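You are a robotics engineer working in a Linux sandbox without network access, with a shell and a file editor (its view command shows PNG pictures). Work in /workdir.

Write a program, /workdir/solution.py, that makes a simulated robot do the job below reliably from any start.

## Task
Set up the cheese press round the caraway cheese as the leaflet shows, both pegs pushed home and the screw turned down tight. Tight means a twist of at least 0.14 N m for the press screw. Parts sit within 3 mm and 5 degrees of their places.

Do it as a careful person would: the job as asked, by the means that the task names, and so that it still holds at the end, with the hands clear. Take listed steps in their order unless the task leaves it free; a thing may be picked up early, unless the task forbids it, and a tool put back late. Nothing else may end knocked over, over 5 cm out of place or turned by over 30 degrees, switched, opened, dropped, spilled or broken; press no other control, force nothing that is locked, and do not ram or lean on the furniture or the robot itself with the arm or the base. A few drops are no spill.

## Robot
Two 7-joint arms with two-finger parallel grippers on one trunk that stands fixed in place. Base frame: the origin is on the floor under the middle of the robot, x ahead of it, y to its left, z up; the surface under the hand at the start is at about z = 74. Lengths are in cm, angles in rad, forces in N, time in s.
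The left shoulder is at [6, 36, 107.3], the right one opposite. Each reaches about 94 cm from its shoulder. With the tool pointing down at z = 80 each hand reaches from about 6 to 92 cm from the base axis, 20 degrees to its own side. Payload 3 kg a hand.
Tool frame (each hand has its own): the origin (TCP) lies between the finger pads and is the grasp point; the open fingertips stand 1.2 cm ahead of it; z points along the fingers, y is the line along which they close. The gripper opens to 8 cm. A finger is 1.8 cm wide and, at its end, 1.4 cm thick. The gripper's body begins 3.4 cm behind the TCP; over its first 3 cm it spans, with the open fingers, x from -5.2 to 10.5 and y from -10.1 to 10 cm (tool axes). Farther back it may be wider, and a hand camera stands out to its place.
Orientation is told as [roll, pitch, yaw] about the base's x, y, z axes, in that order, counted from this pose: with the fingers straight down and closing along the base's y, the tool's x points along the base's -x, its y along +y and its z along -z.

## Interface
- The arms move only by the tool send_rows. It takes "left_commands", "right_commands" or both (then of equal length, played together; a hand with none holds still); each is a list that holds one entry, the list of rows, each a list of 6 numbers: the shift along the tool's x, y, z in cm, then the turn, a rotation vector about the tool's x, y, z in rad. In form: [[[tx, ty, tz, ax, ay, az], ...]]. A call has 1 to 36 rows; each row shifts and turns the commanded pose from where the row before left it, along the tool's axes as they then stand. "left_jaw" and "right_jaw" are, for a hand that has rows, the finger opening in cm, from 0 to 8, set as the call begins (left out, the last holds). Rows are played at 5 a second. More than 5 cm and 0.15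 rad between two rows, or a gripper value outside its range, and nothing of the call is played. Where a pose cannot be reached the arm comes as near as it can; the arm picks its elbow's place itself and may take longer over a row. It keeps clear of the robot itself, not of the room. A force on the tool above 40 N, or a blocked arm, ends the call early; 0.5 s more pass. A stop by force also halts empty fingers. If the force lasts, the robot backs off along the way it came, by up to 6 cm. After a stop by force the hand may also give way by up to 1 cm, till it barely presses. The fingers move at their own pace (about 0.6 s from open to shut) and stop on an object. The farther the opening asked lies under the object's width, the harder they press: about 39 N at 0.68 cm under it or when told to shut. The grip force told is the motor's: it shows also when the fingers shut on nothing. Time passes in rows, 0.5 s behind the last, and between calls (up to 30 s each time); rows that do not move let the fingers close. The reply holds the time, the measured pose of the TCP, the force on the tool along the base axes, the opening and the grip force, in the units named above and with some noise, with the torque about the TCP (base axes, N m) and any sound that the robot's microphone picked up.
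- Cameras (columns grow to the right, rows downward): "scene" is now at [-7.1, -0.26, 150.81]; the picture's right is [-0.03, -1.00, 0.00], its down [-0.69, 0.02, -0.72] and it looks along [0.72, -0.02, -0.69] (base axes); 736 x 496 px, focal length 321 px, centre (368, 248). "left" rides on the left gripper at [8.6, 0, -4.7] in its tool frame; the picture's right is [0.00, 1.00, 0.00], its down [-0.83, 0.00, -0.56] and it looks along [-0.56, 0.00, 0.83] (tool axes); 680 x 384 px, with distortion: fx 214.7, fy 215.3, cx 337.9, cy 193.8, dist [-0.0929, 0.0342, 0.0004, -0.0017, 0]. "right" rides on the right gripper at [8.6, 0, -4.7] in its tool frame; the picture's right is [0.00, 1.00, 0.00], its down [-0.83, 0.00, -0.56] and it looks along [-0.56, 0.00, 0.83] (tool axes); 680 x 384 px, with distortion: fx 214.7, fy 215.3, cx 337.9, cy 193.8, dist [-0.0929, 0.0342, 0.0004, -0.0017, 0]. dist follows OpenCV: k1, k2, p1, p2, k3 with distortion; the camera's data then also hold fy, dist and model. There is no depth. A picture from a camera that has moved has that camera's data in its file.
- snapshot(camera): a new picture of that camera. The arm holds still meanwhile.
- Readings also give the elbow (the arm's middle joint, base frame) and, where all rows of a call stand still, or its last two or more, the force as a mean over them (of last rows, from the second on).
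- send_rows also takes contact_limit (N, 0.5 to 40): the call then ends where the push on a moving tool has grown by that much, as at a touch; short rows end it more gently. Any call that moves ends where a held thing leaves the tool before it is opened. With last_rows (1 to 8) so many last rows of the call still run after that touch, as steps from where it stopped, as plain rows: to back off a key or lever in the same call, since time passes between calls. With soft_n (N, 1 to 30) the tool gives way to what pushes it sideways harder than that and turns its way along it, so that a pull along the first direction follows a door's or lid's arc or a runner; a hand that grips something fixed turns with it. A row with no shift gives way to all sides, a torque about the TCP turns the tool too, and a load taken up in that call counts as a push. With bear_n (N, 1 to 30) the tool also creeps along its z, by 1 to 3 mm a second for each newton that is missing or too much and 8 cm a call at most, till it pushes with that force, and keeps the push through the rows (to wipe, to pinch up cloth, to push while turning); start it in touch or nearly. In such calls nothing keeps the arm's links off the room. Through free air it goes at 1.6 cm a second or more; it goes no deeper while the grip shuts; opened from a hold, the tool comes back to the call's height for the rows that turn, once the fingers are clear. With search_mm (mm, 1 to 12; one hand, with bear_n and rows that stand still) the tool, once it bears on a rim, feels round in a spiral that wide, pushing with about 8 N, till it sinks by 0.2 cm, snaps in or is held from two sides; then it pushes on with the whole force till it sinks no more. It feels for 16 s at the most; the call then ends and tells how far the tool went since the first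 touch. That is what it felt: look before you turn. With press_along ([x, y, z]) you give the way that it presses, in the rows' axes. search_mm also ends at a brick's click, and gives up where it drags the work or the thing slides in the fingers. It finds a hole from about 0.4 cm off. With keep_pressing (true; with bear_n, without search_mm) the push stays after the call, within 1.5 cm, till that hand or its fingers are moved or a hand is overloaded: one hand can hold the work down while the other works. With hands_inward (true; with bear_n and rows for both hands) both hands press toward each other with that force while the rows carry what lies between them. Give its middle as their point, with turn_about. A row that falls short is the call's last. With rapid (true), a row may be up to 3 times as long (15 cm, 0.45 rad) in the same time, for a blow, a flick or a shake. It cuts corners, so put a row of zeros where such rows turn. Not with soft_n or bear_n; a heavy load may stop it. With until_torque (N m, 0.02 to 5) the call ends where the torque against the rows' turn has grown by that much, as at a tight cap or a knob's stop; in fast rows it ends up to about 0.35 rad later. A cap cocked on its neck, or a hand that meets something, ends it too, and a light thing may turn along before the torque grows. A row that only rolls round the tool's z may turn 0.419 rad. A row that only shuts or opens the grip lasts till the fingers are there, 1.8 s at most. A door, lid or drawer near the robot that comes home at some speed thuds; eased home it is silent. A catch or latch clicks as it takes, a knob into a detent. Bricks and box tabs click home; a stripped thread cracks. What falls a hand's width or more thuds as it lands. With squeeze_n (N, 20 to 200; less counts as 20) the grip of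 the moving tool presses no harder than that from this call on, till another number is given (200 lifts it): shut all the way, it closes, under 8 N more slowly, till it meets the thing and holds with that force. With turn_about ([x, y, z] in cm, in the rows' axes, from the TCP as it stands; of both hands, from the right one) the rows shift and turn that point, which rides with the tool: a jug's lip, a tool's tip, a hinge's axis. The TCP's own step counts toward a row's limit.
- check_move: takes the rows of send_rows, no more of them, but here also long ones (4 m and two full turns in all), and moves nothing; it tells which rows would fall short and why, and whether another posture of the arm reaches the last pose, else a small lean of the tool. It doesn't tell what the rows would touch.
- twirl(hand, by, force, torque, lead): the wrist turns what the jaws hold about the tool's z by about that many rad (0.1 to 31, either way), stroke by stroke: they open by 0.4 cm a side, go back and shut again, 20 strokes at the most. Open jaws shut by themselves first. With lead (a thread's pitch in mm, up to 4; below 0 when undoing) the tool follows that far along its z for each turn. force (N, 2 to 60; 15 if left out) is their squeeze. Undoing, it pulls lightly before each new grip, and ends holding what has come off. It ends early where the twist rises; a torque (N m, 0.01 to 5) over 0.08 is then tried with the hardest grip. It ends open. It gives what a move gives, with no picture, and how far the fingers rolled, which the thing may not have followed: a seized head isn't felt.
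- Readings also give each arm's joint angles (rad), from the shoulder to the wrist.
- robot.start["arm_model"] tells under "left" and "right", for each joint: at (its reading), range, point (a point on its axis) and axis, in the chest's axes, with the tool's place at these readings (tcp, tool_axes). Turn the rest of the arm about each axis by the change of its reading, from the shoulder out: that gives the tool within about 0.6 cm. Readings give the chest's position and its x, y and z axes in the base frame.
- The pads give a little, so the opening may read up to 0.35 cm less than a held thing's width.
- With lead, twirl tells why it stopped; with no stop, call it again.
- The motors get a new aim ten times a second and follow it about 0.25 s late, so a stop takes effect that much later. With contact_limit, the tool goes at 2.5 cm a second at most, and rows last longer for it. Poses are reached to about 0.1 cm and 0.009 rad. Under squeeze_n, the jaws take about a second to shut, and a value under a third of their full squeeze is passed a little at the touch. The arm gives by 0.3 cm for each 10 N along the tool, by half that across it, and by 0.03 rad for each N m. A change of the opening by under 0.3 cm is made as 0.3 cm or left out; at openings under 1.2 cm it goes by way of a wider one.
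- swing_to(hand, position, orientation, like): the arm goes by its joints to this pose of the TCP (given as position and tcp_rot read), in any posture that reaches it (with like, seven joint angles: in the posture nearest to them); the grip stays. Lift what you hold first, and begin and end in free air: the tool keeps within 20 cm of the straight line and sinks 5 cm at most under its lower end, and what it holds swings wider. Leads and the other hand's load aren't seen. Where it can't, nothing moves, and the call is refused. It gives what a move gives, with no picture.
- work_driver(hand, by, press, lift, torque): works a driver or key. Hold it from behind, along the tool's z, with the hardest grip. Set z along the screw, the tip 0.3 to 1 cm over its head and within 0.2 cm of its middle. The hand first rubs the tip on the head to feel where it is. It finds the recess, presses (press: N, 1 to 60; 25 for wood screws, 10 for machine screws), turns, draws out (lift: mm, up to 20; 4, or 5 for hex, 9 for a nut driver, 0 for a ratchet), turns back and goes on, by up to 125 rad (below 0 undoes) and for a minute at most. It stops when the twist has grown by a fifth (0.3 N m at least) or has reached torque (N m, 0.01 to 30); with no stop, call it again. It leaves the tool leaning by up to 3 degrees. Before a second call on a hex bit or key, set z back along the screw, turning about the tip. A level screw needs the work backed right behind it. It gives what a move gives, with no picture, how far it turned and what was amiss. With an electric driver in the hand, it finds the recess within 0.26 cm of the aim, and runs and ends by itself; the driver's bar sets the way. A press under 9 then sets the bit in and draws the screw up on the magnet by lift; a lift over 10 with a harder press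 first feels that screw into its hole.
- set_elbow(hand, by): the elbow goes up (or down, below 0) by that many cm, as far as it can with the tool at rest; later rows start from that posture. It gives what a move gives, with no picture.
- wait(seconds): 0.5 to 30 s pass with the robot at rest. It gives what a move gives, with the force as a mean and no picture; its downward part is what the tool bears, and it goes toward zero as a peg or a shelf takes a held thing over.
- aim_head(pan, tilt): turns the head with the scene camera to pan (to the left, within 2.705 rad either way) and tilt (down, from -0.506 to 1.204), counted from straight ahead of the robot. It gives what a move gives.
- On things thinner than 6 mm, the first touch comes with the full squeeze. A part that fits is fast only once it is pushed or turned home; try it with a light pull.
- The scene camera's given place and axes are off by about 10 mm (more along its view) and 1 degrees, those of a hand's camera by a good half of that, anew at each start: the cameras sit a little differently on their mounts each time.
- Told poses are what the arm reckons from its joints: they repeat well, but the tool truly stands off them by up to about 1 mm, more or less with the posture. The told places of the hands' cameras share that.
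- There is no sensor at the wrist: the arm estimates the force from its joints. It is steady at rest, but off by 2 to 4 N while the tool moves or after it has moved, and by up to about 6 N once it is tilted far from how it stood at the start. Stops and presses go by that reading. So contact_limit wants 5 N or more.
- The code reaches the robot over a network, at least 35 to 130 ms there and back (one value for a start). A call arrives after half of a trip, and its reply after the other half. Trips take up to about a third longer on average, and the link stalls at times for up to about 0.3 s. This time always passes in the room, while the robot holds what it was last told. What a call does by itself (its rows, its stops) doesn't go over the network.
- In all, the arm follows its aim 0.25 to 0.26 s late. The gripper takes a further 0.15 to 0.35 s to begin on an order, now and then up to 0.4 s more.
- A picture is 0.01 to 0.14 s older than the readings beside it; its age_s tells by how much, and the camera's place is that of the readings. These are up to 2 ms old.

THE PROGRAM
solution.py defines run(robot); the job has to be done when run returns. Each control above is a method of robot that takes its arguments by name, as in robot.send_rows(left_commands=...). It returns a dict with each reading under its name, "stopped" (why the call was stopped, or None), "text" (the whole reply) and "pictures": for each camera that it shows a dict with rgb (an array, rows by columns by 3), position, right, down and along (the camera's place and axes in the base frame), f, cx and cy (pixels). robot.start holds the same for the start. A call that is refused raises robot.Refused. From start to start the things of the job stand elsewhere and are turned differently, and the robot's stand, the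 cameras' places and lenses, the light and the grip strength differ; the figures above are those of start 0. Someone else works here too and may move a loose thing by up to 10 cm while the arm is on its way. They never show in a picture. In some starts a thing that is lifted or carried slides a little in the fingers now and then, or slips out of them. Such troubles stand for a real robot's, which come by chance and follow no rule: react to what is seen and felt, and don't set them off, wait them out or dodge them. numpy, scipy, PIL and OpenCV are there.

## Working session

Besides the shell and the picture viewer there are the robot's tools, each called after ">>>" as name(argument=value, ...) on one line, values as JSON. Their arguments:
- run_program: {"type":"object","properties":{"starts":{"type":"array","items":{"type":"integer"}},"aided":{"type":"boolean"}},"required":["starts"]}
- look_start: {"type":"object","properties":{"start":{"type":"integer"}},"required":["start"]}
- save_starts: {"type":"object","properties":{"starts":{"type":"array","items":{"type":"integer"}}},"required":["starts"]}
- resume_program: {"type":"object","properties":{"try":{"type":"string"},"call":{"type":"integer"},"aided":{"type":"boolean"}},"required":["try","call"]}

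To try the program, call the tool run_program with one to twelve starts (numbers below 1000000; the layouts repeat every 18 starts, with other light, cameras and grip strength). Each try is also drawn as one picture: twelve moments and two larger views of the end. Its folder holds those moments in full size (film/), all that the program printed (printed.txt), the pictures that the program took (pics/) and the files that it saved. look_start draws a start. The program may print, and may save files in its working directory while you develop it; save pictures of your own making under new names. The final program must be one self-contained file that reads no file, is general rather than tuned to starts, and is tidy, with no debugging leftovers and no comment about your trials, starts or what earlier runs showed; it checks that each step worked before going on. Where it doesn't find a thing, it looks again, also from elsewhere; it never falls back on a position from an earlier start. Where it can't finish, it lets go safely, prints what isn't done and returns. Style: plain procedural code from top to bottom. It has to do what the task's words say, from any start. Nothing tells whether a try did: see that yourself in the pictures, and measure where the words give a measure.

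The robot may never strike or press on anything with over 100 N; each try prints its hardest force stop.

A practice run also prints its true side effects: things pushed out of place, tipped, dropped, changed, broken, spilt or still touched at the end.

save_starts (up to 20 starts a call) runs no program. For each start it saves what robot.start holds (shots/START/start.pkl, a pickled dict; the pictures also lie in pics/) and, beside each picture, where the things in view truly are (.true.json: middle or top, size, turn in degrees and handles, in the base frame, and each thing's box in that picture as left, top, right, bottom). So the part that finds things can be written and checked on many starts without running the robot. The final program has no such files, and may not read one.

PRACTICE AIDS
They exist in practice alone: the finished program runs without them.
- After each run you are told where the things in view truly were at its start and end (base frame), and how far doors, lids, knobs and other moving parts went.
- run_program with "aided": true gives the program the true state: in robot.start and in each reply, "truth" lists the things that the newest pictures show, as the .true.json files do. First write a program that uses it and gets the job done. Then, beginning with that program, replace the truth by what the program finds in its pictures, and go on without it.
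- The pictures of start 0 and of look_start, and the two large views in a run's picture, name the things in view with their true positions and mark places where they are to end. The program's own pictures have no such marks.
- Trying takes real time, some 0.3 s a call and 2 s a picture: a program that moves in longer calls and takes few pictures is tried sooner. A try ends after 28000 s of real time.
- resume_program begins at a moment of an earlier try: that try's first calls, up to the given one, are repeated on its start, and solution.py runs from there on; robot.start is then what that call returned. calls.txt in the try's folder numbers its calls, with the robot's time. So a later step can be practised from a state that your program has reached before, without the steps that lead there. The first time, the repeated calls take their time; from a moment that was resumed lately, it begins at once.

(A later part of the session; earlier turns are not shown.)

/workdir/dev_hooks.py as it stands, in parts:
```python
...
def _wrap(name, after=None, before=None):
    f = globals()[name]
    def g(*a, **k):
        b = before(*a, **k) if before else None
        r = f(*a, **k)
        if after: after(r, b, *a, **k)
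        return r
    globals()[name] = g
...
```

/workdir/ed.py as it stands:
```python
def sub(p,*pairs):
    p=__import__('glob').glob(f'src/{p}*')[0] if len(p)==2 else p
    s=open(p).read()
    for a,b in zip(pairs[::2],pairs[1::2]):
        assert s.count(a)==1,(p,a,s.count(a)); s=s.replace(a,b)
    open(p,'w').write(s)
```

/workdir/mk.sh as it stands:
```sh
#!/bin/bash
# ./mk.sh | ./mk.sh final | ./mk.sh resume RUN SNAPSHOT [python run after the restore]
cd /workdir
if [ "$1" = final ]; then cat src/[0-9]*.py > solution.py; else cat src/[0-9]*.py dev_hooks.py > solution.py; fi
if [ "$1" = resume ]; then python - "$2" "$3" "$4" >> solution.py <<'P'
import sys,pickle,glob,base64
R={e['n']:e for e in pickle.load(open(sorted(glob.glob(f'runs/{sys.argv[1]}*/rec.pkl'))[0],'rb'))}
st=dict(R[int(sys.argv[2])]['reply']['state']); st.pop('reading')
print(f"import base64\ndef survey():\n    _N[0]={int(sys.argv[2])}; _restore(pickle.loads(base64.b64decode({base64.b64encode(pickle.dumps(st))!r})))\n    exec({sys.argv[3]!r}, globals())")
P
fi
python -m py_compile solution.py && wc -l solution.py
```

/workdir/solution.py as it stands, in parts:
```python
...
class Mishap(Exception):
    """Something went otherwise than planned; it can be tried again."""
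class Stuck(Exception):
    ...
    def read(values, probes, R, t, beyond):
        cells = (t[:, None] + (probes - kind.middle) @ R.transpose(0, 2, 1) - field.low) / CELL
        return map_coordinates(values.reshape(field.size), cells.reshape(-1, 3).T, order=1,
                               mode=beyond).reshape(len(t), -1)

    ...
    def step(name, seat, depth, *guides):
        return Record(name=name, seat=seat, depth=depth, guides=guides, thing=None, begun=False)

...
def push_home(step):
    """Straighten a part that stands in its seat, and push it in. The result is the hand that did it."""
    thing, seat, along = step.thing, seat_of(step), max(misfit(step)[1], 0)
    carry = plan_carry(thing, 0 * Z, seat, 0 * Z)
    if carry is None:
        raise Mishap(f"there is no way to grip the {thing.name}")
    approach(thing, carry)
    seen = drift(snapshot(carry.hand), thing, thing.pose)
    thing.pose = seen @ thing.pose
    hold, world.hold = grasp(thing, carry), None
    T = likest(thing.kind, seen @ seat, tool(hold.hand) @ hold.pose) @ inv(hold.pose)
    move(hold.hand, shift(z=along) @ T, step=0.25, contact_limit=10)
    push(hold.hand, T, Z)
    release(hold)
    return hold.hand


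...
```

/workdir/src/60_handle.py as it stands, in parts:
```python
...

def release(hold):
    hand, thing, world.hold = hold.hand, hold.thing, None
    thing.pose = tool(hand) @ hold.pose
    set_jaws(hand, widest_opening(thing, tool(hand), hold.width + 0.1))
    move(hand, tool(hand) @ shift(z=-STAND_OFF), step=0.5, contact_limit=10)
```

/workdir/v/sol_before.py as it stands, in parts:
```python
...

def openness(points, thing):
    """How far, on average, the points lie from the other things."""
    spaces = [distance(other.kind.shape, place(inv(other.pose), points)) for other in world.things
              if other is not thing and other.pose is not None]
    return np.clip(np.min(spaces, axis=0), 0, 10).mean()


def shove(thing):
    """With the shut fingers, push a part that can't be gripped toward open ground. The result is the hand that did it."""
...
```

```bash
cd /workdir && cp src/60_handle.py v/60_with_shove.txt && python3 - <<'E'
import re
p='src/60_handle.py'; s=open(p).read()
a=s.index('def openness('); b=s.index('def release(')
open(p,'w').write(s[:a]+s[b:])
from ed import sub
sub('70','''    if carry is None:
        return shove(thing)
''','''    if carry is None:
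        raise Mishap(f"there is no way to grip the {thing.name}")
''')
p='dev_hooks.py'; s=open(p).read()
open(p,'w').write(''.join(l for l in s.splitlines(True) if "_wrap('shove'" not in l))
E
./mk.sh final; awk 'length>125{print FILENAME": "FNR": "length}' solution.py; python3 -m pyflakes solution.py 2>&1 | head; cat src/25_parts.py src/50_look.py
```

```text
1563 solution.py
python3.13: No module named pyflakes

# Colours as they look when the base's wood is balanced to BASE_COLOUR. The last group is the background.
WOOD, WHITE, RED = range(3)
BASE_COLOUR = np.array([180, 132, 80])
PALETTE = [[(175, 130, 82), (124, 86, 47), (212, 175, 124), (205, 190, 135), (84, 60, 32)],
           [(215, 200, 175), (235, 232, 225), (114, 108, 107), (95, 87, 77)],
           [(138, 81, 66), (135, 66, 46), (90, 40, 28)],
           [(70, 48, 35), (89, 69, 59), (105, 88, 82), (120, 135, 110), (70, 84, 62), (28, 22, 18)]]

SAME = np.eye(4)
HALF_TURN = [SAME, turn(Z, np.pi)]
ALL_ROUND = [turn(Z, a) for a in np.arange(24) * np.pi / 12]
ON_SIDE, UPSIDE_DOWN = turn(X, np.pi / 2), turn(X, np.pi)

# Variants of taking or leaving a part: a turn of the part, a skew of the hand that the closing fingers put right, a cost.
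PLAIN = [(SAME, SAME, 0)]
SKEWED = PLAIN + [(SAME, turn(axis, a), 1.0) for axis in (X, Z) for a in (-0.2, 0.2)]
SPUN = PLAIN + [(turn(Z, a), SAME, 2.5) for a in np.arange(1, 6) * np.pi / 6]
PLAYS = (1.6, 1.1, 0.7)
PAD_SPOTS = [(x, z) for x in (0, -0.5, 0.5) for z in (0, 0.45, 0.75)] + [(0, 0.95)]


def about(z, axis, angle):
    return shift(z=z) @ turn(axis, angle) @ shift(z=-z)


def fingers_at(T, width):
    return [(FINGER, T @ turn(Z, side) @ shift(y=width / 2)) for side in (0, np.pi)]


def hand_at(T, width):
    return [(PALM, T), *fingers_at(T, width)]


def make_grips(shape, sites, most_lean):
    """Tool poses in a part's frame. A site is a point, the axis along which the fingers close, the width and a cost."""
    grips = []
    for point, closing, width, cost in sites:
        outline = np.vstack([place(T, body.corners) for body, T in hand_at(SAME, width + PLAYS[-1])])
        for lean, side, (x, z) in product(np.radians(range(-most_lean, most_lean + 1, 10)), HALF_TURN, PAD_SPOTS):
            T = frame(point, np.c_[np.cross(Z, closing), closing, -Z]) @ turn(Y, lean) @ side @ shift(-x, 0, -z)
            if gap(fingers_at(T, width + 0.5), [(shape, SAME)]) > 0.1 and gap([(PALM, T)], [(shape, SAME)]) > 0.4:
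                grips.append(Record(pose=T, width=width, outline=outline, cost=cost + 0.8 * x ** 2 + z ** 3))
    return grips


def along_board(height, width, *offsets):
    """Sites on a board, at these offsets from its middle. The first is the best, the others are for tight spots."""
    return [((0, y, height), X, width, 2.0 * i) for i, offset in enumerate(offsets) for y in sorted({-offset, offset})]


def make_kind(shape, colour, sites=(), steady=(SAME,), unsteady=(), turns=(SAME,), likes=(), sway=1.0, patch=None):
    """What there is to know about a sort of part.

    steady, unsteady: the ways it can lie. turns: turns that leave it the same.
    likes: turns after which it looks much the same. patch: the piece of it that has the colour."""
    patch, rests = patch or shape, [*steady, *unsteady]
    points = np.random.default_rng(0).uniform(patch.corners.min(0) - 1, patch.corners.max(0) + 1, (20000, 3))
    depth = distance(patch, points)
    halo = points[(depth > 0.4) & (depth < 0.9)][:160]
    outward = unit(np.array([distance(patch, halo + 0.01 * e) - distance(patch, halo) for e in (X, Y, Z)]).T)
    return Record(shape=shape, colour=colour, steady=steady, rests=rests, turns=turns, likes=likes, sway=sway,
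                  takings=SKEWED if shape.radius < 4.2 else PLAIN, leavings=SPUN if shape is SCREW else PLAIN,
                  grips=make_grips(shape, sites, 170 if unsteady else 40),
                  spread=np.array([1, 1, 1, 0.3 * sway + 0.0005, 0.3 * sway + 0.0005, 0.3]),
                  core=points[depth < -0.1][:80], halo=halo, outward=outward, middle=patch.middle)


KINDS = {
    "base": make_kind(BASE, WOOD, sway=0),
    "leaflet": make_kind(LEAFLET, WHITE, sway=0, patch=make_shape([box(0.2, 1.4, -21, 21, 0, 0.8)])),
    "cup": make_kind(CUP, WHITE, [((0, 0, 2.5), Y, 5.0, 0)], [SAME, turn(X, 1.45)], [SAME, UPSIDE_DOWN], ALL_ROUND,
                     [about(1.5, axis, a) for axis in (X, Y) for a in (-0.6, 0.6, np.pi)]),
    "drain board": make_kind(DRAIN, WOOD, along_board(1.0, 5.78, 2.5, 5), likes=[turn(Z, np.pi)]),
    "post": make_kind(POST, WOOD, [((0, 0, 11.2), Y, 1.74, 0), ((0, 0, 11.2), X, 1.26, 0.3),
                                   ((0, 0, 7.8), Y, 2.34, 0), ((0, 0, 7.8), X, 2.34, 0)],
                      [ON_SIDE, turn(Y, np.pi / 2)], [SAME], HALF_TURN,
                      [about(5.8, X, np.pi)] + [turn(Z, a * np.pi / 4) for a in (1, 2, 3)]),
    "cheese": make_kind(CHEESE, WHITE, [((0, y, 2.4), X, 4.8 + 0.4 * y, 0.1 * (y - 0.5) ** 2) for y in (0.5, -0.3, -1)]),
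    "pressing board": make_kind(LID, WOOD, along_board(1.0, 5.78, 0, 4.5, 9), turns=HALF_TURN),
    "crossbar": make_kind(BAR, WOOD, along_board(1.2, 3.58, 0, 4.5, 9), turns=HALF_TURN),
    "peg": make_kind(PEG, RED, [((0, 0, 5.3), Y, 1.39, 0)], [turn(X, 1.5)], [ON_SIDE], ALL_ROUND, [about(3, X, np.pi)]),
    "screw": make_kind(SCREW, RED, [((0, 0, 4.55), Y, 1.4, 0), ((0, 0, 4.2), X, 5.0, 0.3),
                                    ((0, 0, 1.4), X, 1.4, 0.5), ((0, 0, 2.2), X, 2.35, 1.0)],
                       [turn(X, 1.8)], [SAME, UPSIDE_DOWN], HALF_TURN),
}


# ---------------------------------------------------------------- getting about and looking

TABLE_TOP = 74.0
ROUND = [(-1.1, 0.5), (0, 0.25), (1.1, 0.5), (0, 0.9)]


def travel(hand, goal, jaw=None, hold=None):
    """Go up, across and down to the goal, as low as clears everything. The other hand is parked first."""
    other = HANDS[hand == "left"]
    if goal is not PARKED[hand] and norm(tool(other) - PARKED[other]) > 1:
        travel(other, PARKED[other])
    start, width, standing = tool(hand), max(opening(hand), jaw or 0), bodies(hold and hold.thing)

    def clear(T):
        return gap(hand_at(T, width) + ([(hold.thing.kind.shape, T @ hold.pose)] if hold else []), standing) >= 1.5

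    for height in np.arange(min(start[2, 3], goal[2, 3]), TABLE_TOP + 45, 1.5):
        up, over = (T if T[2, 3] >= height else within_reach(hand, shift(z=height - T[2, 3]) @ T) for T in (start, goal))
        if all(clear(T) for T in [up, over, *path(hand, up, over, 2.0)]):
            break
    if up is not start:
        go(hand, up, step=2.0)
    go(hand, over, jaw=jaw)
    if abs(arms.reading[hand + "_joint angles"][2]) > 0.5:
        call("set_elbow", hand=hand, by=30)
    if over is not goal:
        go(hand, goal, step=0.5, contact_limit=10)


def snapshot(hand):
    return make_view(hand, call("snapshot", camera=hand)["pictures"][hand])


def look(hand, target, ways, nearest=25):
    """Pictures of a point. Each way is an angle round it, counted from the arm's side, and a lean from straight above."""
    views = []
    for round_by, lean in ways:
        aim = frame(target) @ turn(Z, heading(target - SHOULDER[hand]) + round_by) @ turn(Y, -lean) @ DOWN
        for back in range(nearest, 45, 2):
            T = within_reach(hand, aim @ turn(Z, np.pi / 2) @ shift(z=-back) @ inv(MOUNT))
            if reach_margin(hand, T) > 0 and gap(hand_at(T, 8), bodies(), 3) >= 3:
                with suppress(Mishap):
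                    travel(hand, T, jaw=8)
                views.append(snapshot(hand))
                break
    return views


def nearer_hand(point):
    return min(HANDS, key=lambda hand: norm(point - SHOULDER[hand]))


def mount_by_pads(views):
    """Where a camera sits on its hand, by the look of the wide open fingers in the mean of its pictures."""
    view, fits = Record(**vars(views[0])), []
    view.image, view.tool, view.fingers = np.mean([view.image for view in views], axis=0), SAME, []
    for offset in sorted(product(np.arange(-2, 2.1, 0.5), repeat=3), key=norm):
        fits.append(fit_near(PADS, frame(offset), view, [], (0.5, 0.5, 0.5, 0.01, 0.01, 0.01), camera(view)))
        if fits[-1].support > 0.88:
            break
    return inv(best_of(fits).pose) @ camera(view)


def find_base(views):
    """The base, standing on the work board with its low step toward the robot. Also fits the cameras' mounts."""
    kind, board_top = KINDS["base"], TABLE_TOP + 1.2
    arms.mount = {hand: MOUNT for hand in HANDS}
    mounts = arms.mount = {hand: mount_by_pads([view for view in views if view.hand == hand]) for hand in HANDS}
    field = colour_field(views, (35, -45, board_top - 0.7), (95, 45, board_top + 6.3))
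    found = []
    for guess in guesses(kind, field, [(TABLE, shift(65, 0, board_top + 0.8))], 7):
        middle, yaw = place(guess, kind.middle), np.arctan(np.tan(heading(guess[:3, 0])))
        for x, y in ((0, 0), (2, 0), (-2, 0), (0, 2), (0, -2)):
            arms.mount = dict(mounts)
            T = shift(middle[0] + x, middle[1] + y, board_top) @ turn(Z, yaw) @ shift(*-kind.middle[:2])
            T = fit_pose(BASE, T, views, [(FIXTURES, T)], (2, 2, 0.5, 0.0005, 0.0005, 0.2),
                         [(14, 3), (8, 3), (3, 3), (0, 2), (0, 2)], mounts=mounts)
            found.append(Record(pose=T, mount=arms.mount, support=support(kind, T, views, [(FIXTURES, T)])))
            if found[-1].support < 0.2 or found[-1].support > 0.75:
                break
    best = best_of(found)
    if best.support < 0.3:
        return False
    arms.mount, world.bench, world.base.pose = best.mount, best.pose, best.pose
    return True


def balance_colours(views):
    for hand in HANDS:
        wood = place(world.base.pose, KINDS["base"].core)
        seen = [sample(view.image, project(view, place(inv(camera(view)), wood))[None])[0][in_sight(view, wood, [])]
                for view in views if view.hand == hand]
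        arms.balance[hand] = BASE_COLOUR / np.median(np.vstack(seen), axis=0)
    for view in views:
        view.colours = None


def look_all_over():
    views = []
    for hand in HANDS:
        views += look(hand, place(world.bench, (-2, 0, 3)), ROUND[::-1])
        views += look(hand, place(world.bench, (1, 24 * SIDE[hand], 3)), ROUND[:3], 27)
    return views


def find_loose_things(views):
    """Search the views for the leaflet, which leans away from the work board, and for all that is not in the press."""
    low = world.bench[:3, 3] + (-35, -52, -1.2)
    field, strip = colour_field(views, low, low + (57, 104, 16)), colour_field(views, low + 44 * X, low + (65, 104, 1.2))
    loose = [thing for thing in world.things if thing not in press_parts()]
    for thing in loose:
        thing.pose = None
    for thing in loose:
        result = search(thing.kind, strip if thing.name == "leaflet" else field, views, bodies())
        thing.pose, thing.sure = result.pose, result.support > SURE
        if thing.name == "leaflet" and result.pose is not None and result.pose[:3, 0] @ world.bench[:3, 0] < 0:
            thing.pose = result.pose @ turn(Z, np.pi)


def survey():
    """Find the base from afar, look all over the work board with both hands, and find the parts in those pictures."""
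    views = []
    for hand in HANDS:
        go(hand, shift(z=3) @ tool(hand), PARKED[hand], jaw=8)
    for x, y in ((45, 12), (55, 22), (35, 4)):
        for hand in HANDS:
            go(hand, shift(x, y * SIDE[hand], TABLE_TOP + 30) @ DOWN)
            views.append(snapshot(hand))
            go(hand, PARKED[hand])
        if find_base(views):
            break
    else:
        raise Stuck("the base of the press is not to be seen")
    views += look_all_over()
    if not find_base([view for view in views if norm(camera(view)[1, 3] - world.bench[1, 3]) < 20]):
        raise Stuck("the base of the press is not where it seemed to be")
    balance_colours(views)
    find_loose_things(views)


def find(thing):
    """Look for a part anew: round the place where it was last, and then all over the table."""
    places = [place(world.bench, (x, y, 2)) for x in (-20, 4) for y in (-30, 0, 30)]
    if thing.pose is not None:
        last = place(thing.pose, thing.kind.middle)
        places = [last, *sorted(places, key=lambda point: norm(point - last))]
    others = bodies(thing)
    for point in places:
        views = look(nearer_hand(point), point, ROUND)
        field = colour_field(views, (*point[:2] - 20, world.bench[2, 3] - 1.2), (*point[:2] + 20, world.bench[2, 3] + 19))
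        found = [search(thing.kind, field, views, others)]
        if thing.pose is not None:
            found.append(polished(thing.kind, thing.pose, views, others))
        best = best_of(found)
        if best.support > 0.3 and norm(place(best.pose, thing.kind.middle) - point) > 5:
            point = place(best.pose, thing.kind.middle)
            best = polished(thing.kind, best.pose, look(nearer_hand(point), point, ROUND), others)
        if best.support > 0.9 * SURE:
            if thing.pose is None or apart(thing.kind, best.pose, thing.pose) > 1:
                thing.failed = []
            thing.pose, thing.sure = best.pose, True
            return
    raise Mishap(f"the {thing.name} is not to be seen")
```

```bash
cd /workdir && cat src/80_screw.py; sed -n 75,200p src/30_vision.py; cat src/35_search.py
```

```text
# ---------------------------------------------------------------- turning the screw

HANDLE_GRIP, HANDLE_CLEAR, MOST_SPIN = shift(z=4.7) @ DOWN, 6.2, 2.6
PITCH, THREAD_ANGLE, LAST_BIT = 0.2, 12 * np.pi, 0.5
TIGHT_TWIST, STEEP_RISE, MOST_TWIST, FRAME_GIVE = 0.55, 0.27, 0.95, 0.08


def wrist_twist(hand):
    return arms.reading[hand + "_wrist_torque"][2]


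def roll(hand, angle, row, **options):
    count = int(np.ceil(abs(angle) / row))
    return send(hand, [[0, 0, 0, 0, 0, angle / count]] * count, **options)


def spin_room(hand):
    """How far the wrist can still roll, back and on."""
    return spin_of(hand, tool(hand)) - MID_SPIN[hand] + np.array([-MOST_SPIN, MOST_SPIN])


def handle_pose(step, hand, direction):
    """Of the two grips on the screw's handle, the one that leaves the wrist more room to turn it."""
    options = [world.bench @ step.seat @ S @ HANDLE_GRIP for S in HALF_TURN]
    return max((T for T in options if abs(spin_of(hand, T) - MID_SPIN[hand]) < MOST_SPIN),
               key=lambda T: np.sign(direction) * spin_of(hand, T))


def over_screw(step, hand, direction):
    travel(hand, handle_pose(step, hand, direction) @ shift(z=-STAND_OFF), HANDLE_CLEAR)
    return drift(snapshot(hand), step.thing, step.thing.pose)


def bear(hand, depth):
    T = tool(hand)
    way = 0.2 * unit((SHOULDER[hand] - T[:3, 3]) * [1, 1, 0]) - Z
    send(hand, [[*(depth / 4 * way @ T[:3, :3]), 0, 0, 0]] * 4)


def take_handle(hand, T, depth):
    """Grip the handle and bear down on it: otherwise the posts rock, and that shakes the pegs out.

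    The arm gives outward under that load, which would shove the press, so it draws inward as much."""
    back = spin_of(hand, tool(hand)) - spin_of(hand, T)
    if abs(back) > 0.2:
        roll(hand, back, 0.35)
    go(hand, T, step=0.5, contact_limit=10)
    set_jaws(hand, 0, squeeze_n=200)
    if abs(opening(hand) - 1.3) > 0.4:
        raise Mishap("the fingers did not close on the screw's handle")
    spin = spin_of(hand, tool(hand))
    bear(hand, depth)
    return spin


def leave_handle(step, hand, spin):
    """Let go, and note how far the screw has gone since the wrist stood at this spin."""
    turned = spin - spin_of(hand, tool(hand))
    step.seat = step.seat @ shift(z=-turned * PITCH / (2 * np.pi)) @ turn(Z, -turned)
    step.thing.pose, step.angle_left = seat_of(step), step.angle_left - turned
    set_jaws(hand, HANDLE_CLEAR)


def wind(step, hand):
    """Turn the screw, stroke by stroke, till only the last bit is left. The result is the wrist's twist after each."""
    aim, twists, stopped = over_screw(step, hand, step.angle_left - LAST_BIT), [], False
    while abs(angle := step.angle_left - LAST_BIT) > 0.1 and not stopped:
        spin = take_handle(hand, aim @ handle_pose(step, hand, angle), 0.5)
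        stroke = np.clip(angle, *np.clip(spin_room(hand), -np.pi, np.pi))
        stopped = roll(hand, stroke, abs(stroke) / 9.5, until_torque=0.8)["stopped"]
        twists.append(wrist_twist(hand))
        leave_handle(step, hand, spin)
    move(hand, tool(hand) @ shift(z=-STAND_OFF), step=0.5, contact_limit=10)
    return twists


def nip_up(step, hand, idle):
    """Turn the screw in small steps till the wrist's twist rises steeply, well over the idle one. True if it did.

    The frame twists with it, and is eased back before the fingers open."""
    aim, twists, tight = over_screw(step, hand, 1), [0.0] * 10, False
    for _ in range(4):
        spin = take_handle(hand, aim @ handle_pose(step, hand, 1), 1.0)
        while not tight and spin_room(hand)[1] > 0:
            roll(hand, 0.02, 0.01)
            twists.append(wrist_twist(hand) - idle)
            steep = twists[-1] - np.median(twists[-11:-4]) > STEEP_RISE
            tight = twists[-1] > (TIGHT_TWIST if steep else MOST_TWIST) or opening(hand) > 1.6
        roll(hand, -FRAME_GIVE, 0.01)
        bear(hand, -0.5)
        leave_handle(step, hand, spin)
        if tight:
            step.angle_left = 0.0
            break
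    move(hand, tool(hand) @ shift(z=-STAND_OFF), step=0.5, contact_limit=10)
    return tight


def tighten(step):
    """Run the screw down, see to the pegs, and tighten it; slacken it again if a peg has moved. True if it is tight."""
    pegs = [other for other in world.steps if other.name == "peg"]
    hand = max(HANDS, key=lambda hand: stretch_left(hand, seat_of(step) @ HANDLE_GRIP))
    step.angle_left, idle, tight = THREAD_ANGLE, [], False
    for _ in range(5):
        try:
            tight = False
            idle += wind(step, hand)
            inspect(hand, [*pegs, step])
            high = misfit(step)[1]
            if step.thing.sure and high > 0.3:
                step.seat = step.seat @ shift(z=high)
                step.angle_left += np.pi * int(2 * high / PITCH - 1)
                raise Mishap("the thread has not taken")
            for peg in pegs:
                complete(peg)
            tight = nip_up(step, hand, np.median(idle))
            inspect(hand, [other for other in world.steps if other.name != "pressing board"])
            for peg in pegs:
                look_again(peg)
            if tight and all(seated(peg) for peg in pegs):
                break
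        except Mishap as mishap:
            print(f"screw: {mishap}")
            recover()
    for peg in pegs:
        if not seated(peg):
            complete(peg)
    return tight
    length = np.minimum(norm(along, axis=1), 4)
    along = unit(along)
    normals = along[:, ::-1] * [1, -1]

    offsets = np.arange(-sweep - reach - 1.5, sweep + reach + 1.6, 0.5)
    line = pixels[:, None] + offsets[:, None] * normals[:, None]
    profile = sum(sample(view.image, line + k * along[:, None]) for k in (-1, 0, 1)) / 3
    slope = norm(profile[:, 2:] - profile[:, :-2], axis=2)
    rows, offsets = np.arange(len(points)), offsets[1:-1]

    shifts = np.mgrid[-sweep:sweep + 1, -sweep:sweep + 1].reshape(2, -1).T
    shifts = shifts[norm(shifts, axis=1) <= sweep]
    votes = np.sqrt(slope)[rows, np.round(2 * (shifts @ normals.T - offsets[0])).astype(int)] @ length
    expected = normals @ shifts[np.argmax(votes * (1 - 0.1 * norm(shifts, axis=1) / (sweep + 1)))]

    away = (offsets[1:-1] - expected[:, None]) / reach
    peak = (slope[:, 1:-1] >= slope[:, :-2]) & (slope[:, 1:-1] >= slope[:, 2:]) & (np.abs(away) <= 1)
    merit = peak * np.sqrt(slope[:, 1:-1]) * np.exp(-0.8 * away ** 2)
    best = merit.argmax(1) + 1
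    before, top, after = slope[rows, best - 1], slope[rows, best], slope[rows, best + 1]
    offset = offsets[best] + 0.25 * np.clip((before - after) / np.minimum(before - 2 * top + after, -1e-6), -2, 2)
    return Record(view=view, points=points, normals=normals, found=pixels + offset[:, None] * normals, offset=offset,
                  length=length, strength=np.clip((top - 3) / 12, 0, 1) * (merit.max(1) > 0),
                  blur=np.maximum(1, 14 / place(to_camera, points)[:, 2]))


def rates_about(T, points, rates):
    """From the rates at which measures change as their points shift: those for shifts and turns of the frame T."""
    own = rates @ T[:3, :3]
    return np.c_[own, np.cross(place(inv(T), points), own)]


def agreed(match):
    """How many pixels of the matched edges lie where they should."""
    return match.length @ (match.strength * np.exp(-0.5 * (match.offset / match.blur) ** 2))


def fit_pose(shape, T, views, others, spread, stages, centre=None, mounts=()):
    """The pose near T that suits the edges in the views. The cameras' mounts, if given, are turned about the TCPs to suit.

    The spread tells how far the pose may be off along and about the axes of centre, a frame that rides on the shape."""
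    centre = frame(shape.middle) if centre is None else centre
    prior = [T @ centre, *(inv(mounts[hand]) for hand in mounts)]
    stiffness = np.r_[np.asarray(spread, float), np.tile(MOUNT_SPREAD, len(mounts))] ** -2.0
    for sweep, reach in stages:
        matches = [m for m in (match_edges(v, shape, T, others, sweep, reach) for v in views) if m]
        for scale in (sweep + reach, reach, reach / 2, reach / 3):
            now = [T @ centre, *(inv(arms.mount[hand]) for hand in mounts)]
            H = np.diag(stiffness)
            g = stiffness * np.concatenate([untwist(inv(a) @ b) for a, b in zip(prior, now)])
            for m in matches:
                to_camera = inv(camera(m.view)) @ T
                local = place(to_camera, m.points)
                pixels = project(m.view, local)
                misfit = ((pixels - m.found) * m.normals).sum(1)
                rate = np.array([((project(m.view, local + 1e-3 * e) - pixels) * m.normals).sum(1)
                                 for e in (X, Y, Z)]).T / 1e-3
                J = np.hstack([rates_about(to_camera @ centre, local, rate)]
                              + [rates_about(U, local, rate) * (hand == m.view.hand) for hand, U in zip(mounts, now[1:])])
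                weight = 0.05 * m.strength * m.length / (1 + (misfit / scale) ** 2)
                H += J.T @ (J * weight[:, None])
                g += J.T @ (weight * misfit)
            step = -np.linalg.solve(H, g).reshape(-1, 6)
            T = T @ centre @ twist(step[0]) @ inv(centre)
            for hand, d in zip(mounts, step[1:]):
                arms.mount[hand] = inv(twist(d)) @ arms.mount[hand]
    return twist(untwist(T))


def fit_near(shape, T, view, others, spread, centre):
    """Fit a shape that is close to the camera, and judge it by its edges."""
    T = fit_pose(shape, T, [view], others, spread, [(10, 4), (3, 4), (0, 2)], centre)
    match = match_edges(view, shape, T, others, 0, 4)
    return Record(pose=T, support=agreed(match) / match.length.sum() if match else 0.0)


# ---------------------------------------------------------------- colours and the search for parts

SURE = 0.5  # the support from which a fit is believed
CELL, BATCH = 0.45, 50000


def tones(rgb):
    return np.log(np.asarray(rgb, np.float32) + 8) @ np.array([[20, 0, 0.8], [-20, -20, 0.8], [0, 20, 0.8]], np.float32)


def colours(view):
    """For each pixel, how surely it is wood, white or red, and whether it is clear of the fingers."""
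    if view.colours is None:
        pixels = tones(view.image * arms.balance[view.hand])
        apart = np.dstack([np.min([((pixels - t) ** 2).sum(2) for t in tones(group)], axis=0) for group in PALETTE])
        share = np.exp(apart.min(2, keepdims=True) - apart)
        share = np.dstack([share[..., :3] / share.sum(2, keepdims=True), np.ones_like(share[..., 0])])
        for shape, T in view.fingers:
            outline = cv2.convexHull(project(view, place(inv(camera(view)) @ T, shape.corners)).astype(np.int32))
            cv2.fillConvexPoly(share, outline, (0, 0, 0, 0))
        view.colours = share.astype(np.float16)
    return view.colours


def colour_field(views, low, high):
    """For each cell of the space between low and high, the share of the views that see each colour there."""
    cells = np.mgrid[tuple(slice(a, b, CELL) for a, b in zip(low, high))].astype(np.float32)
    points = cells.reshape(3, -1).T
    total = np.zeros((len(points), 4), np.float32)
    for view, first in product(views, range(0, len(points), BATCH)):
        local = place(inv(camera(view)), points[first:first + BATCH])
        pixels = project(view, local)
        seen = np.flatnonzero(in_picture(view, pixels) & (local[:, 2] > 2))
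        u, v = (pixels[seen] + 0.5).astype(int).T
        total[first + seen] += colours(view)[v, u] * (30 / norm(local[seen], axis=1, keepdims=True)) ** 4
    share = total[:, :3] / (total[:, 3:] + 0.03)
    return Record(low=np.array(low), points=points, share=share, size=cells.shape[1:])


def solid(bodies):
    """The bodies but for the fixtures, whose holes and hollows are not modelled."""
    return [body for body in bodies if body[0] is not FIXTURES]


def guesses(kind, field, others, count):
    """Poses at which the kind's shape fills a patch of its colour, found by random search and hill climbing."""
    share = field.share[:, kind.colour] ** 2
    unclaimed, seeds = share.copy(), np.flatnonzero(share > 0.1)
    unclaimed[seeds[within(field.points[seeds], solid(others), 0.15)]] = 0
    chance = unclaimed[seeds] ** 2 * within(field.points[seeds] - 1.8 * Z, others, 0)
    if not chance.any():
        return []
    random = np.random.default_rng(1)

    def read(values, probes, R, t, beyond):
        cells = (t[:, None] + (probes - kind.middle) @ R.transpose(0, 2, 1) - field.low) / CELL
        return map_coordinates(values.reshape(field.size), cells.reshape(-1, 3).T, order=1,
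                               mode=beyond).reshape(len(t), -1)

    def score(R, t):
        sideways = (1 - (R[:, 2] @ kind.outward.T) ** 2) ** 2
        return (read(unclaimed, kind.core, R, t, "constant").mean(1)
                - 0.7 * np.average(read(share, kind.halo, R, t, "nearest"), 1, sideways))

    def shaken(R, spread):
        return Rotation.from_rotvec(random.normal(size=(len(R), 3)) * spread).as_matrix() @ R

    rests = np.array([rest[:3, :3] for rest in kind.rests])
    R = shaken(rests[random.integers(len(rests), size=10000)], [0, 0, 9])
    core = (kind.core - kind.middle) @ R.transpose(0, 2, 1)
    low_points = core[np.arange(len(R)), (core[..., 2] + 1.5 * random.normal(size=core.shape[:2])).argmin(1)]
    t = field.points[random.choice(seeds, len(R), p=chance / chance.sum())] - low_points
    order = np.argsort(-np.concatenate([score(*batch) for batch in zip(np.split(R, 20), np.split(t, 20))]))
    best = order[np.sort(np.unique(np.round(t[order] / 1.5), axis=0, return_index=True)[1])][:150]
    R, t = R[best], t[best]
    value = score(R, t)
    for stride in np.geomspace(0.9, 0.1, 120):
        new_R = shaken(R, stride / kind.shape.radius * np.array([kind.sway, kind.sway, 1.5]))
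        new_t = t + stride * random.normal(size=t.shape) * 0.6
        new_value = score(new_R, new_t)
        better = new_value > value
        R[better], t[better], value[better] = new_R[better], new_t[better], new_value[better]
    found = []
    for i in np.argsort(-value):
        T = frame(t[i], R[i]) @ frame(-kind.middle)
        crowded = sum(norm(place(U, kind.middle) - t[i]) < 4 for U in found) >= 3
        if value[i] > 0.4 * value.max() and not crowded and all(apart(kind, T, U) > 1.2 for U in found):
            found.append(T)
    return found[:count]


def apart(kind, T, U):
    """How far the corners of a part lie apart at two poses, at most."""
    corners = kind.shape.corners
    return min(norm(place(T @ S, corners) - place(U, corners), axis=1).max() for S in kind.turns)


def likest(kind, T, U):
    """Of the poses that are as good as T, the one that is least turned from U."""
    return min((T @ S for S in kind.turns), key=lambda T: norm(T - U))


def evidence(kind, T, views, others):
    """How many pixels of a part's edges the views should show and the share that they do show,
    how much of the part is in sight, and how its colour suits."""
    borne_out = seen = coloured = bare = 0.0
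    core = place(T, kind.core)
    for view in views:
        match = match_edges(view, kind.shape, T, others, 0, 2.5)
        inside = core[in_sight(view, core, others)]
        if match and len(inside):
            u, v = (project(view, place(inv(camera(view)), inside)) + 0.5).astype(int).T
            seen, bare = seen + match.length.sum(), bare + len(inside) / len(core) / len(views)
            borne_out += agreed(match)
            coloured += match.length.sum() * colours(view)[v, u, kind.colour].mean(dtype=float)
    return Record(seen=seen, bare=bare, edges=borne_out / max(seen, 1), colour=coloured / max(seen, 1))


def support(kind, T, views, others):
    """How well the views bear out a part at this pose, from 0 to 1."""
    found, overlap = evidence(kind, T, views, others), within(place(T, kind.core), solid(others), 0).mean()
    return found.edges * found.colour * min(found.bare / 0.5, 1) * np.clip(2.2 - 3.5 * overlap, 0, 1)


def nearest_views(views, point, count=6):
    return sorted(views, key=lambda view: norm(camera(view)[:3, 3] - point))[:count]


def tried(kind, T, views, others):
    near = nearest_views(views, place(T, kind.middle))
    T = fit_pose(kind.shape, T, near, others, kind.spread, [(6, 3), (2, 3), (0, 2)])
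    return Record(pose=T, support=support(kind, T, near, others))


def refitted(kind, T, views, others):
    """Fit a part whose pose is nearly known, and judge it by its edges alone."""
    T = fit_pose(kind.shape, T, views, others, 0.15 * kind.spread, [(5, 3), (1, 3), (0, 2)])
    return Record(pose=T, support=evidence(kind, T, views, others).edges)


def best_of(results):
    return max(results, key=lambda result: result.support, default=Record(pose=None, support=0.0))


def levelled(kind, T):
    """The pose turned about the part's middle into the nearest way that it can lie."""
    middle, ups = place(T, kind.middle), [(T @ S @ inv(rest))[:3, 2] for rest in kind.rests for S in kind.turns]
    up = max(ups, key=lambda up: up[2])
    return frame(middle) @ turn(unit(np.cross(up, Z)), angle_between(up, Z)) @ frame(-middle) @ T


def polished(kind, T, views, others):
    """Fit from this pose, and from those that are easily taken for it, till nothing better turns up."""
    best, before = tried(kind, T, views, others), -1
    while best.support > before + 0.03:
        before = best.support
        starts = [best.pose @ like for like in kind.likes] + [shift(z=z) @ best.pose for z in (-1.3, -0.6, 0.6)]
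        if apart(kind, level := levelled(kind, best.pose), best.pose) > 0.3:
            starts += [shift(z=z) @ level for z in (-0.5, 0, 0.7, 1.4)]
        best = best_of([best] + [tried(kind, T, views, others) for T in starts])
    return best


def search(kind, field, views, others):
    """The best supported pose of a part of this kind. Patches that turn out to be something else are passed over."""
    best, passed = best_of([]), []
    for _ in range(3):
        poses = guesses(kind, field, others + passed, 7)
        found = sorted((tried(kind, T, views, others) for T in poses), key=lambda result: -result.support)
        best = best_of([best] + [polished(kind, result.pose, views, others) for result in found[:3]
                                 if result.support > 0.6 * found[0].support])
        if best.support > SURE:
            break
        passed += [(kind.shape, T) for T in poses]
    return best
```

```bash
cd /workdir && python3 - <<'E'
from ed import sub
sub('80','''        if tight:
            step.angle_left = 0.0
''','''        if tight:
            print(f"screw: turned down with a twist of {twists[-1]:.2f} N m")
            step.angle_left = 0.0
''')
E
./mk.sh final; python3 - <<'E'
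import ast,collections,builtins
t=ast.parse(open('solution.py').read())
loads=collections.Counter(n.id for n in ast.walk(t) if isinstance(n,ast.Name) and isinstance(n.ctx,ast.Load))
defs=set()
for n in t.body:
    if isinstance(n,(ast.FunctionDef,ast.ClassDef)): defs.add(n.name)
    elif isinstance(n,(ast.Import,ast.ImportFrom)): defs|={(a.asname or a.name) for a in n.names}
    elif isinstance(n,ast.Assign): defs|={x.id for tg in n.targets for x in ast.walk(tg) if isinstance(x,ast.Name)}
print('unused',[d for d in defs if not loads[d]])
stores={n.id for n in ast.walk(t) if isinstance(n,ast.Name) and isinstance(n.ctx,ast.Store)}|{a.arg for a in ast.walk(t) if isinstance(a,ast.arg)}|{n.name for n in ast.walk(t) if isinstance(n,(ast.FunctionDef,ast.ExceptHandler))}
print('undefined',[k for k in loads if k not in defs|stores and not hasattr(builtins,k)])
for f in ast.walk(t):
    if isinstance(f,ast.FunctionDef):
        s={n.id for n in ast.walk(f) if isinstance(n,ast.Name) and isinstance(n.ctx,ast.Store)}|{a.arg for a in f.args.args}
        l={n.id for n in ast.walk(f) if isinstance(n,ast.Name) and isinstance(n.ctx,ast.Load)}
        if s-l-{'_'}: print(f.name,s-l-{'_'})
E
grep -n "open(\|truth\|pickle" solution.py; md5sum solution.py; cp solution.py v/final_1.py
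```

```text
1564 solution.py
unused ['run']
undefined []
3423e342d139673de9f1d44b270cf927  solution.py
```

>>> run_program(starts=[126,127,128,129,130,131], aided=false)

```text
start 126: the program ran to its end; ended at 848 s after 462 calls; force stops 0; side effects: none; picture: runs/044_start126/film.png
truly, at the start (base frame, cm): whey cup middle [65.0, -28.0, 76.7], turned -90.0 degrees; drain board middle [56.4, 24.5, 76.6], turned -90.0 degrees; press post middle [73.0, -15.5, 81.7], turned -90.0 degrees; press post middle [73.0, -22.0, 81.7], turned -90.0 degrees; caraway cheese middle [65.0, -18.0, 76.9], turned -90.0 degrees; pressing board middle [73.5, 24.5, 76.6], turned -90.0 degrees; press crossbar middle [66.0, 24.5, 76.9], turned -90.0 degrees; press peg middle [55.5, -16.0, 76.8], turned -90.0 degrees; press peg middle [55.5, -23.0, 76.8], turned -90.0 degrees; press screw middle [75.5, -38.1, 75.3], turned 11.0 degrees; cheese press base middle [61.9, 1.0, 78.2], turned -90.0 degrees; dark work board middle [64.0, 1.0, 75.9], turned -90.0 degrees
truly, at the end (base frame, cm): whey cup middle [58.3, 1.0, 78.3], turned -145.0 degrees; drain board middle [64.0, 1.1, 81.0], turned -90.0 degrees; press post middle [65.1, 9.0, 84.3], turned -90.0 degrees; press post middle [64.9, -7.0, 84.3], turned -91.0 degrees; caraway cheese middle [65.1, 0.9, 83.3], turned -91.0 degrees; pressing board middle [65.0, 1.1, 85.6], turned -90.0 degrees; press crossbar middle [65.0, 1.0, 87.9], turned -91.0 degrees; press peg middle [64.4, 9.1, 89.2], turned -90.0 degrees; press peg middle [64.4, -7.0, 89.2], turned -93.0 degrees; press screw middle [65.0, 1.0, 88.8], turned -153.0 degrees
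truly, parts that move: hall light switch turns from 0 (shut) to 14 (open) degrees: 14 at the start, 14 to 14 on the way, 14 at the end; work kitchen light switch turns from 0 (shut) to 14 (open) degrees: 14 at the start, 14 to 14 on the way, 14 at the end
pressing board: the left hand was stopped: stopped in row 5 (left hand): the held thing left the tool; the commanded pose is now the measured one
crossbar: the left hand was stopped: stopped in row 7 (left hand): the held thing left the tool; the commanded pose is now the measured one
screw: turned down with a twist of 0.57 N m
The press is set up and tight.

start 127: the program ran to its end; ended at 797 s after 427 calls; force stops 0; side effects: none; picture: runs/044_start127/film.png
truly, at the start (base frame, cm): whey cup middle [74.1, -35.4, 76.2], turned 100.0 degrees; drain board middle [61.4, 24.5, 76.6], turned -90.0 degrees; press post middle [78.0, -15.5, 81.7], turned -90.0 degrees; press post middle [78.0, -22.0, 81.7], turned -90.0 degrees; caraway cheese middle [70.0, -18.0, 76.9], turned -90.0 degrees; pressing board middle [78.5, 24.5, 76.6], turned -90.0 degrees; press crossbar middle [71.0, 24.5, 76.9], turned -90.0 degrees; press peg middle [60.5, -16.0, 76.8], turned -90.0 degrees; press peg middle [60.5, -23.0, 76.8], turned -90.0 degrees; press screw middle [78.0, -29.0, 77.8], turned 0.0 degrees; cheese press base middle [66.9, 1.0, 78.2], turned -90.0 degrees; dark work board middle [69.0, 1.0, 75.9], turned -90.0 degrees
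truly, at the end (base frame, cm): whey cup middle [63.4, 1.0, 78.3], turned -179.0 degrees; drain board middle [69.1, 1.0, 81.0], turned -90.0 degrees; press post middle [70.1, 9.0, 84.3], turned -90.0 degrees; press post middle [69.9, -7.1, 84.3], turned -90.0 degrees; caraway cheese middle [70.0, 0.9, 83.3], turned -89.0 degrees; pressing board middle [70.0, 1.0, 85.6], turned -92.0 degrees; press crossbar middle [70.0, 1.0, 87.9], turned -91.0 degrees; press peg middle [69.7, 9.0, 89.2], turned -91.0 degrees; press peg middle [69.4, -7.0, 89.2], turned -91.0 degrees; press screw middle [70.0, 1.0, 88.8], turned 89.0 degrees
screw: turned down with a twist of 0.59 N m
The press is set up and tight.

start 128: the program ran to its end; ended at 830 s after 438 calls; force stops 0; side effects: none; picture: runs/044_start128/film.png
truly, at the start (base frame, cm): whey cup middle [73.3, -25.8, 76.1], turned -7.0 degrees; drain board middle [61.4, 34.5, 76.6], turned -90.0 degrees; press post middle [78.0, -5.5, 81.7], turned -90.0 degrees; press post middle [78.0, -12.0, 81.7], turned -90.0 degrees; caraway cheese middle [70.0, -8.0, 76.9], turned -90.0 degrees; pressing board middle [78.5, 34.5, 76.6], turned -90.0 degrees; press crossbar middle [71.0, 34.5, 76.9], turned -90.0 degrees; press peg middle [60.5, -6.0, 76.8], turned -90.0 degrees; press peg middle [60.5, -13.0, 76.8], turned -90.0 degrees; press screw middle [80.7, -17.2, 77.8], turned 137.0 degrees; cheese press base middle [66.9, 11.0, 78.2], turned -90.0 degrees; dark work board middle [69.0, 11.0, 75.9], turned -90.0 degrees
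truly, at the end (base frame, cm): whey cup middle [63.4, 11.1, 78.3], turned 65.0 degrees; drain board middle [69.0, 11.0, 81.0], turned -90.0 degrees; press post middle [70.1, 18.9, 84.3], turned -90.0 degrees; press post middle [69.9, 2.9, 84.3], turned -90.0 degrees; caraway cheese middle [70.0, 10.9, 83.3], turned -91.0 degrees; pressing board middle [70.0, 10.9, 85.6], turned -90.0 degrees; press crossbar middle [70.0, 10.9, 87.9], turned -91.0 degrees; press peg middle [69.4, 18.9, 89.2], turned -88.0 degrees; press peg middle [69.3, 3.0, 89.2], turned -94.0 degrees; press screw middle [70.0, 10.9, 88.8], turned -91.0 degrees
screw: turned down with a twist of 0.68 N m
The press is set up and tight.

start 129: the program ran to its end; ended at 936 s after 499 calls; force stops 0; side effects: none; picture: runs/044_start129/film.png
truly, at the start (base frame, cm): whey cup middle [65.0, -18.0, 76.7], turned -90.0 degrees; drain board middle [56.4, 34.5, 76.6], turned -90.0 degrees; press post middle [73.0, -5.5, 81.7], turned -90.0 degrees; press post middle [73.0, -12.0, 81.7], turned -90.0 degrees; caraway cheese middle [65.0, -8.0, 76.9], turned -90.0 degrees; pressing board middle [73.5, 34.5, 76.6], turned -90.0 degrees; press crossbar middle [66.0, 34.5, 76.9], turned -90.0 degrees; press peg middle [55.5, -6.0, 76.8], turned -90.0 degrees; press peg middle [55.5, -13.0, 76.8], turned -90.0 degrees; press screw middle [75.0, -24.5, 76.4], turned -3.0 degrees; cheese press base middle [61.9, 11.0, 78.2], turned -90.0 degrees; dark work board middle [64.0, 11.0, 75.9], turned -90.0 degrees; cheese press leaflet middle [90.4, 4.7, 87.3], turned -90.0 degrees
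truly, at the end (base frame, cm): whey cup middle [58.4, 11.0, 78.3], turned -135.0 degrees; drain board middle [63.9, 10.9, 81.0], turned -90.0 degrees; press post middle [65.1, 19.0, 84.3], turned -91.0 degrees; press post middle [64.9, 2.9, 84.3], turned -91.0 degrees; caraway cheese middle [65.1, 10.9, 83.3], turned -91.0 degrees; pressing board middle [65.1, 11.0, 85.6], turned -91.0 degrees; press crossbar middle [65.0, 11.0, 87.9], turned -91.0 degrees; press peg middle [64.7, 19.0, 89.2], turned -90.0 degrees; press peg middle [64.4, 3.0, 89.2], turned -92.0 degrees; press screw middle [65.0, 11.0, 88.8], turned 71.0 degrees; cheese press base middle [61.9, 11.0, 78.2], turned -90.0 degrees
truly, parts that move: work kitchen light switch turns from 0 (shut) to 14 (open) degrees: 14 at the start, 14 to 14 on the way, 14 at the end; hall light switch turns from 0 (shut) to 14 (open) degrees: 14 at the start, 14 to 14 on the way, 14 at the end
drain board: the left hand was stopped: stopped in row 2 (left hand): the held thing left the tool; the commanded pose is now the measured one
screw: turned down with a twist of 0.68 N m
The press is set up and tight.

start 130: the program ran to its end; ended at 922 s after 462 calls; force stops 0; side effects: none; picture: runs/044_start130/film.png
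truly, at the start (base frame, cm): whey cup middle [79.7, -28.1, 75.5], turned 123.0 degrees; drain board middle [66.4, 34.5, 76.6], turned -90.0 degrees; press post middle [83.0, -5.5, 81.7], turned -90.0 degrees; press post middle [83.0, -12.0, 81.7], turned -90.0 degrees; caraway cheese middle [75.0, -8.0, 76.9], turned -90.0 degrees; pressing board middle [83.5, 34.5, 76.6], turned -90.0 degrees; press crossbar middle [76.0, 34.5, 76.9], turned -90.0 degrees; press peg middle [65.5, -6.0, 76.8], turned -90.0 degrees; press peg middle [65.5, -13.0, 76.8], turned -90.0 degrees; press screw middle [76.2, -21.4, 76.5], turned -86.0 degrees; cheese press base middle [71.9, 11.0, 78.2], turned -90.0 degrees; dark work board middle [74.0, 11.0, 75.9], turned -90.0 degrees
truly, at the end (base frame, cm): whey cup middle [68.3, 11.0, 78.3], turned -162.0 degrees; drain board middle [74.0, 11.0, 81.0], turned -90.0 degrees; press post middle [75.1, 18.9, 84.3], turned -91.0 degrees; press post middle [74.9, 2.9, 84.3], turned -90.0 degrees; caraway cheese middle [74.9, 10.9, 83.3], turned -89.0 degrees; pressing board middle [75.0, 11.0, 85.6], turned -91.0 degrees; press crossbar middle [75.0, 10.9, 87.9], turned -91.0 degrees; press peg middle [74.4, 18.9, 89.2], turned -88.0 degrees; press peg middle [74.5, 2.9, 89.2], turned -91.0 degrees; press screw middle [75.0, 10.9, 88.8], turned 89.0 degrees
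truly, parts that move: work kitchen light switch turns from 0 (shut) to 14 (open) degrees: 14 at the start, 14 to 14 on the way, 14 at the end
screw: turned down with a twist of 0.72 N m
The press is set up and tight.

start 131: the program ran to its end; ended at 1043 s after 557 calls; force stops 0; side effects: none; picture: runs/044_start131/film.png
truly, at the start (base frame, cm): whey cup middle [75.0, -18.0, 76.7], turned -90.0 degrees; drain board middle [66.4, 34.5, 76.6], turned -90.0 degrees; press post middle [83.0, -5.5, 81.7], turned -90.0 degrees; press post middle [83.0, -12.0, 81.7], turned -90.0 degrees; caraway cheese middle [75.0, -8.0, 76.9], turned -90.0 degrees; pressing board middle [83.5, 34.5, 76.6], turned -90.0 degrees; press crossbar middle [76.0, 34.5, 76.9], turned -90.0 degrees; press peg middle [65.5, -6.0, 76.8], turned -90.0 degrees; press peg middle [65.5, -13.0, 76.8], turned -90.0 degrees; press screw middle [82.9, -31.0, 76.6], turned -77.0 degrees; cheese press base middle [71.9, 11.0, 78.2], turned -90.0 degrees; dark work board middle [74.0, 11.0, 75.9], turned -90.0 degrees
truly, at the end (base frame, cm): whey cup middle [68.4, 11.1, 78.3], turned -117.0 degrees; drain board middle [74.0, 11.0, 81.0], turned -90.0 degrees; press post middle [75.1, 19.0, 84.3], turned -91.0 degrees; press post middle [74.9, 3.0, 84.3], turned -90.0 degrees; caraway cheese middle [75.0, 10.9, 83.3], turned -91.0 degrees; pressing board middle [75.0, 10.9, 85.6], turned -92.0 degrees; press crossbar middle [75.0, 10.9, 87.9], turned -91.0 degrees; press peg middle [74.6, 18.9, 89.2], turned -88.0 degrees; press peg middle [74.4, 2.9, 89.2], turned -91.0 degrees; press screw middle [75.0, 10.9, 88.8], turned 87.0 degrees
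truly, parts that move: work kitchen light switch turns from 0 (shut) to 14 (open) degrees: 14 at the start, 14 to 14 on the way, 14 at the end; hall light switch turns from 0 (shut) to 14 (open) degrees: 14 at the start, 14 to 14 on the way, 14 at the end
post: the right hand was stopped: stopped in row 6 (right hand): the held thing left the tool; the commanded pose is now the measured one
cheese: the right hand was stopped: stopped in row 12 (right hand): the held thing left the tool; the commanded pose is now the measured one
screw: turned down with a twist of 0.61 N m
screw: turned down with a twist of 0.67 N m
The press is set up and tight.
```

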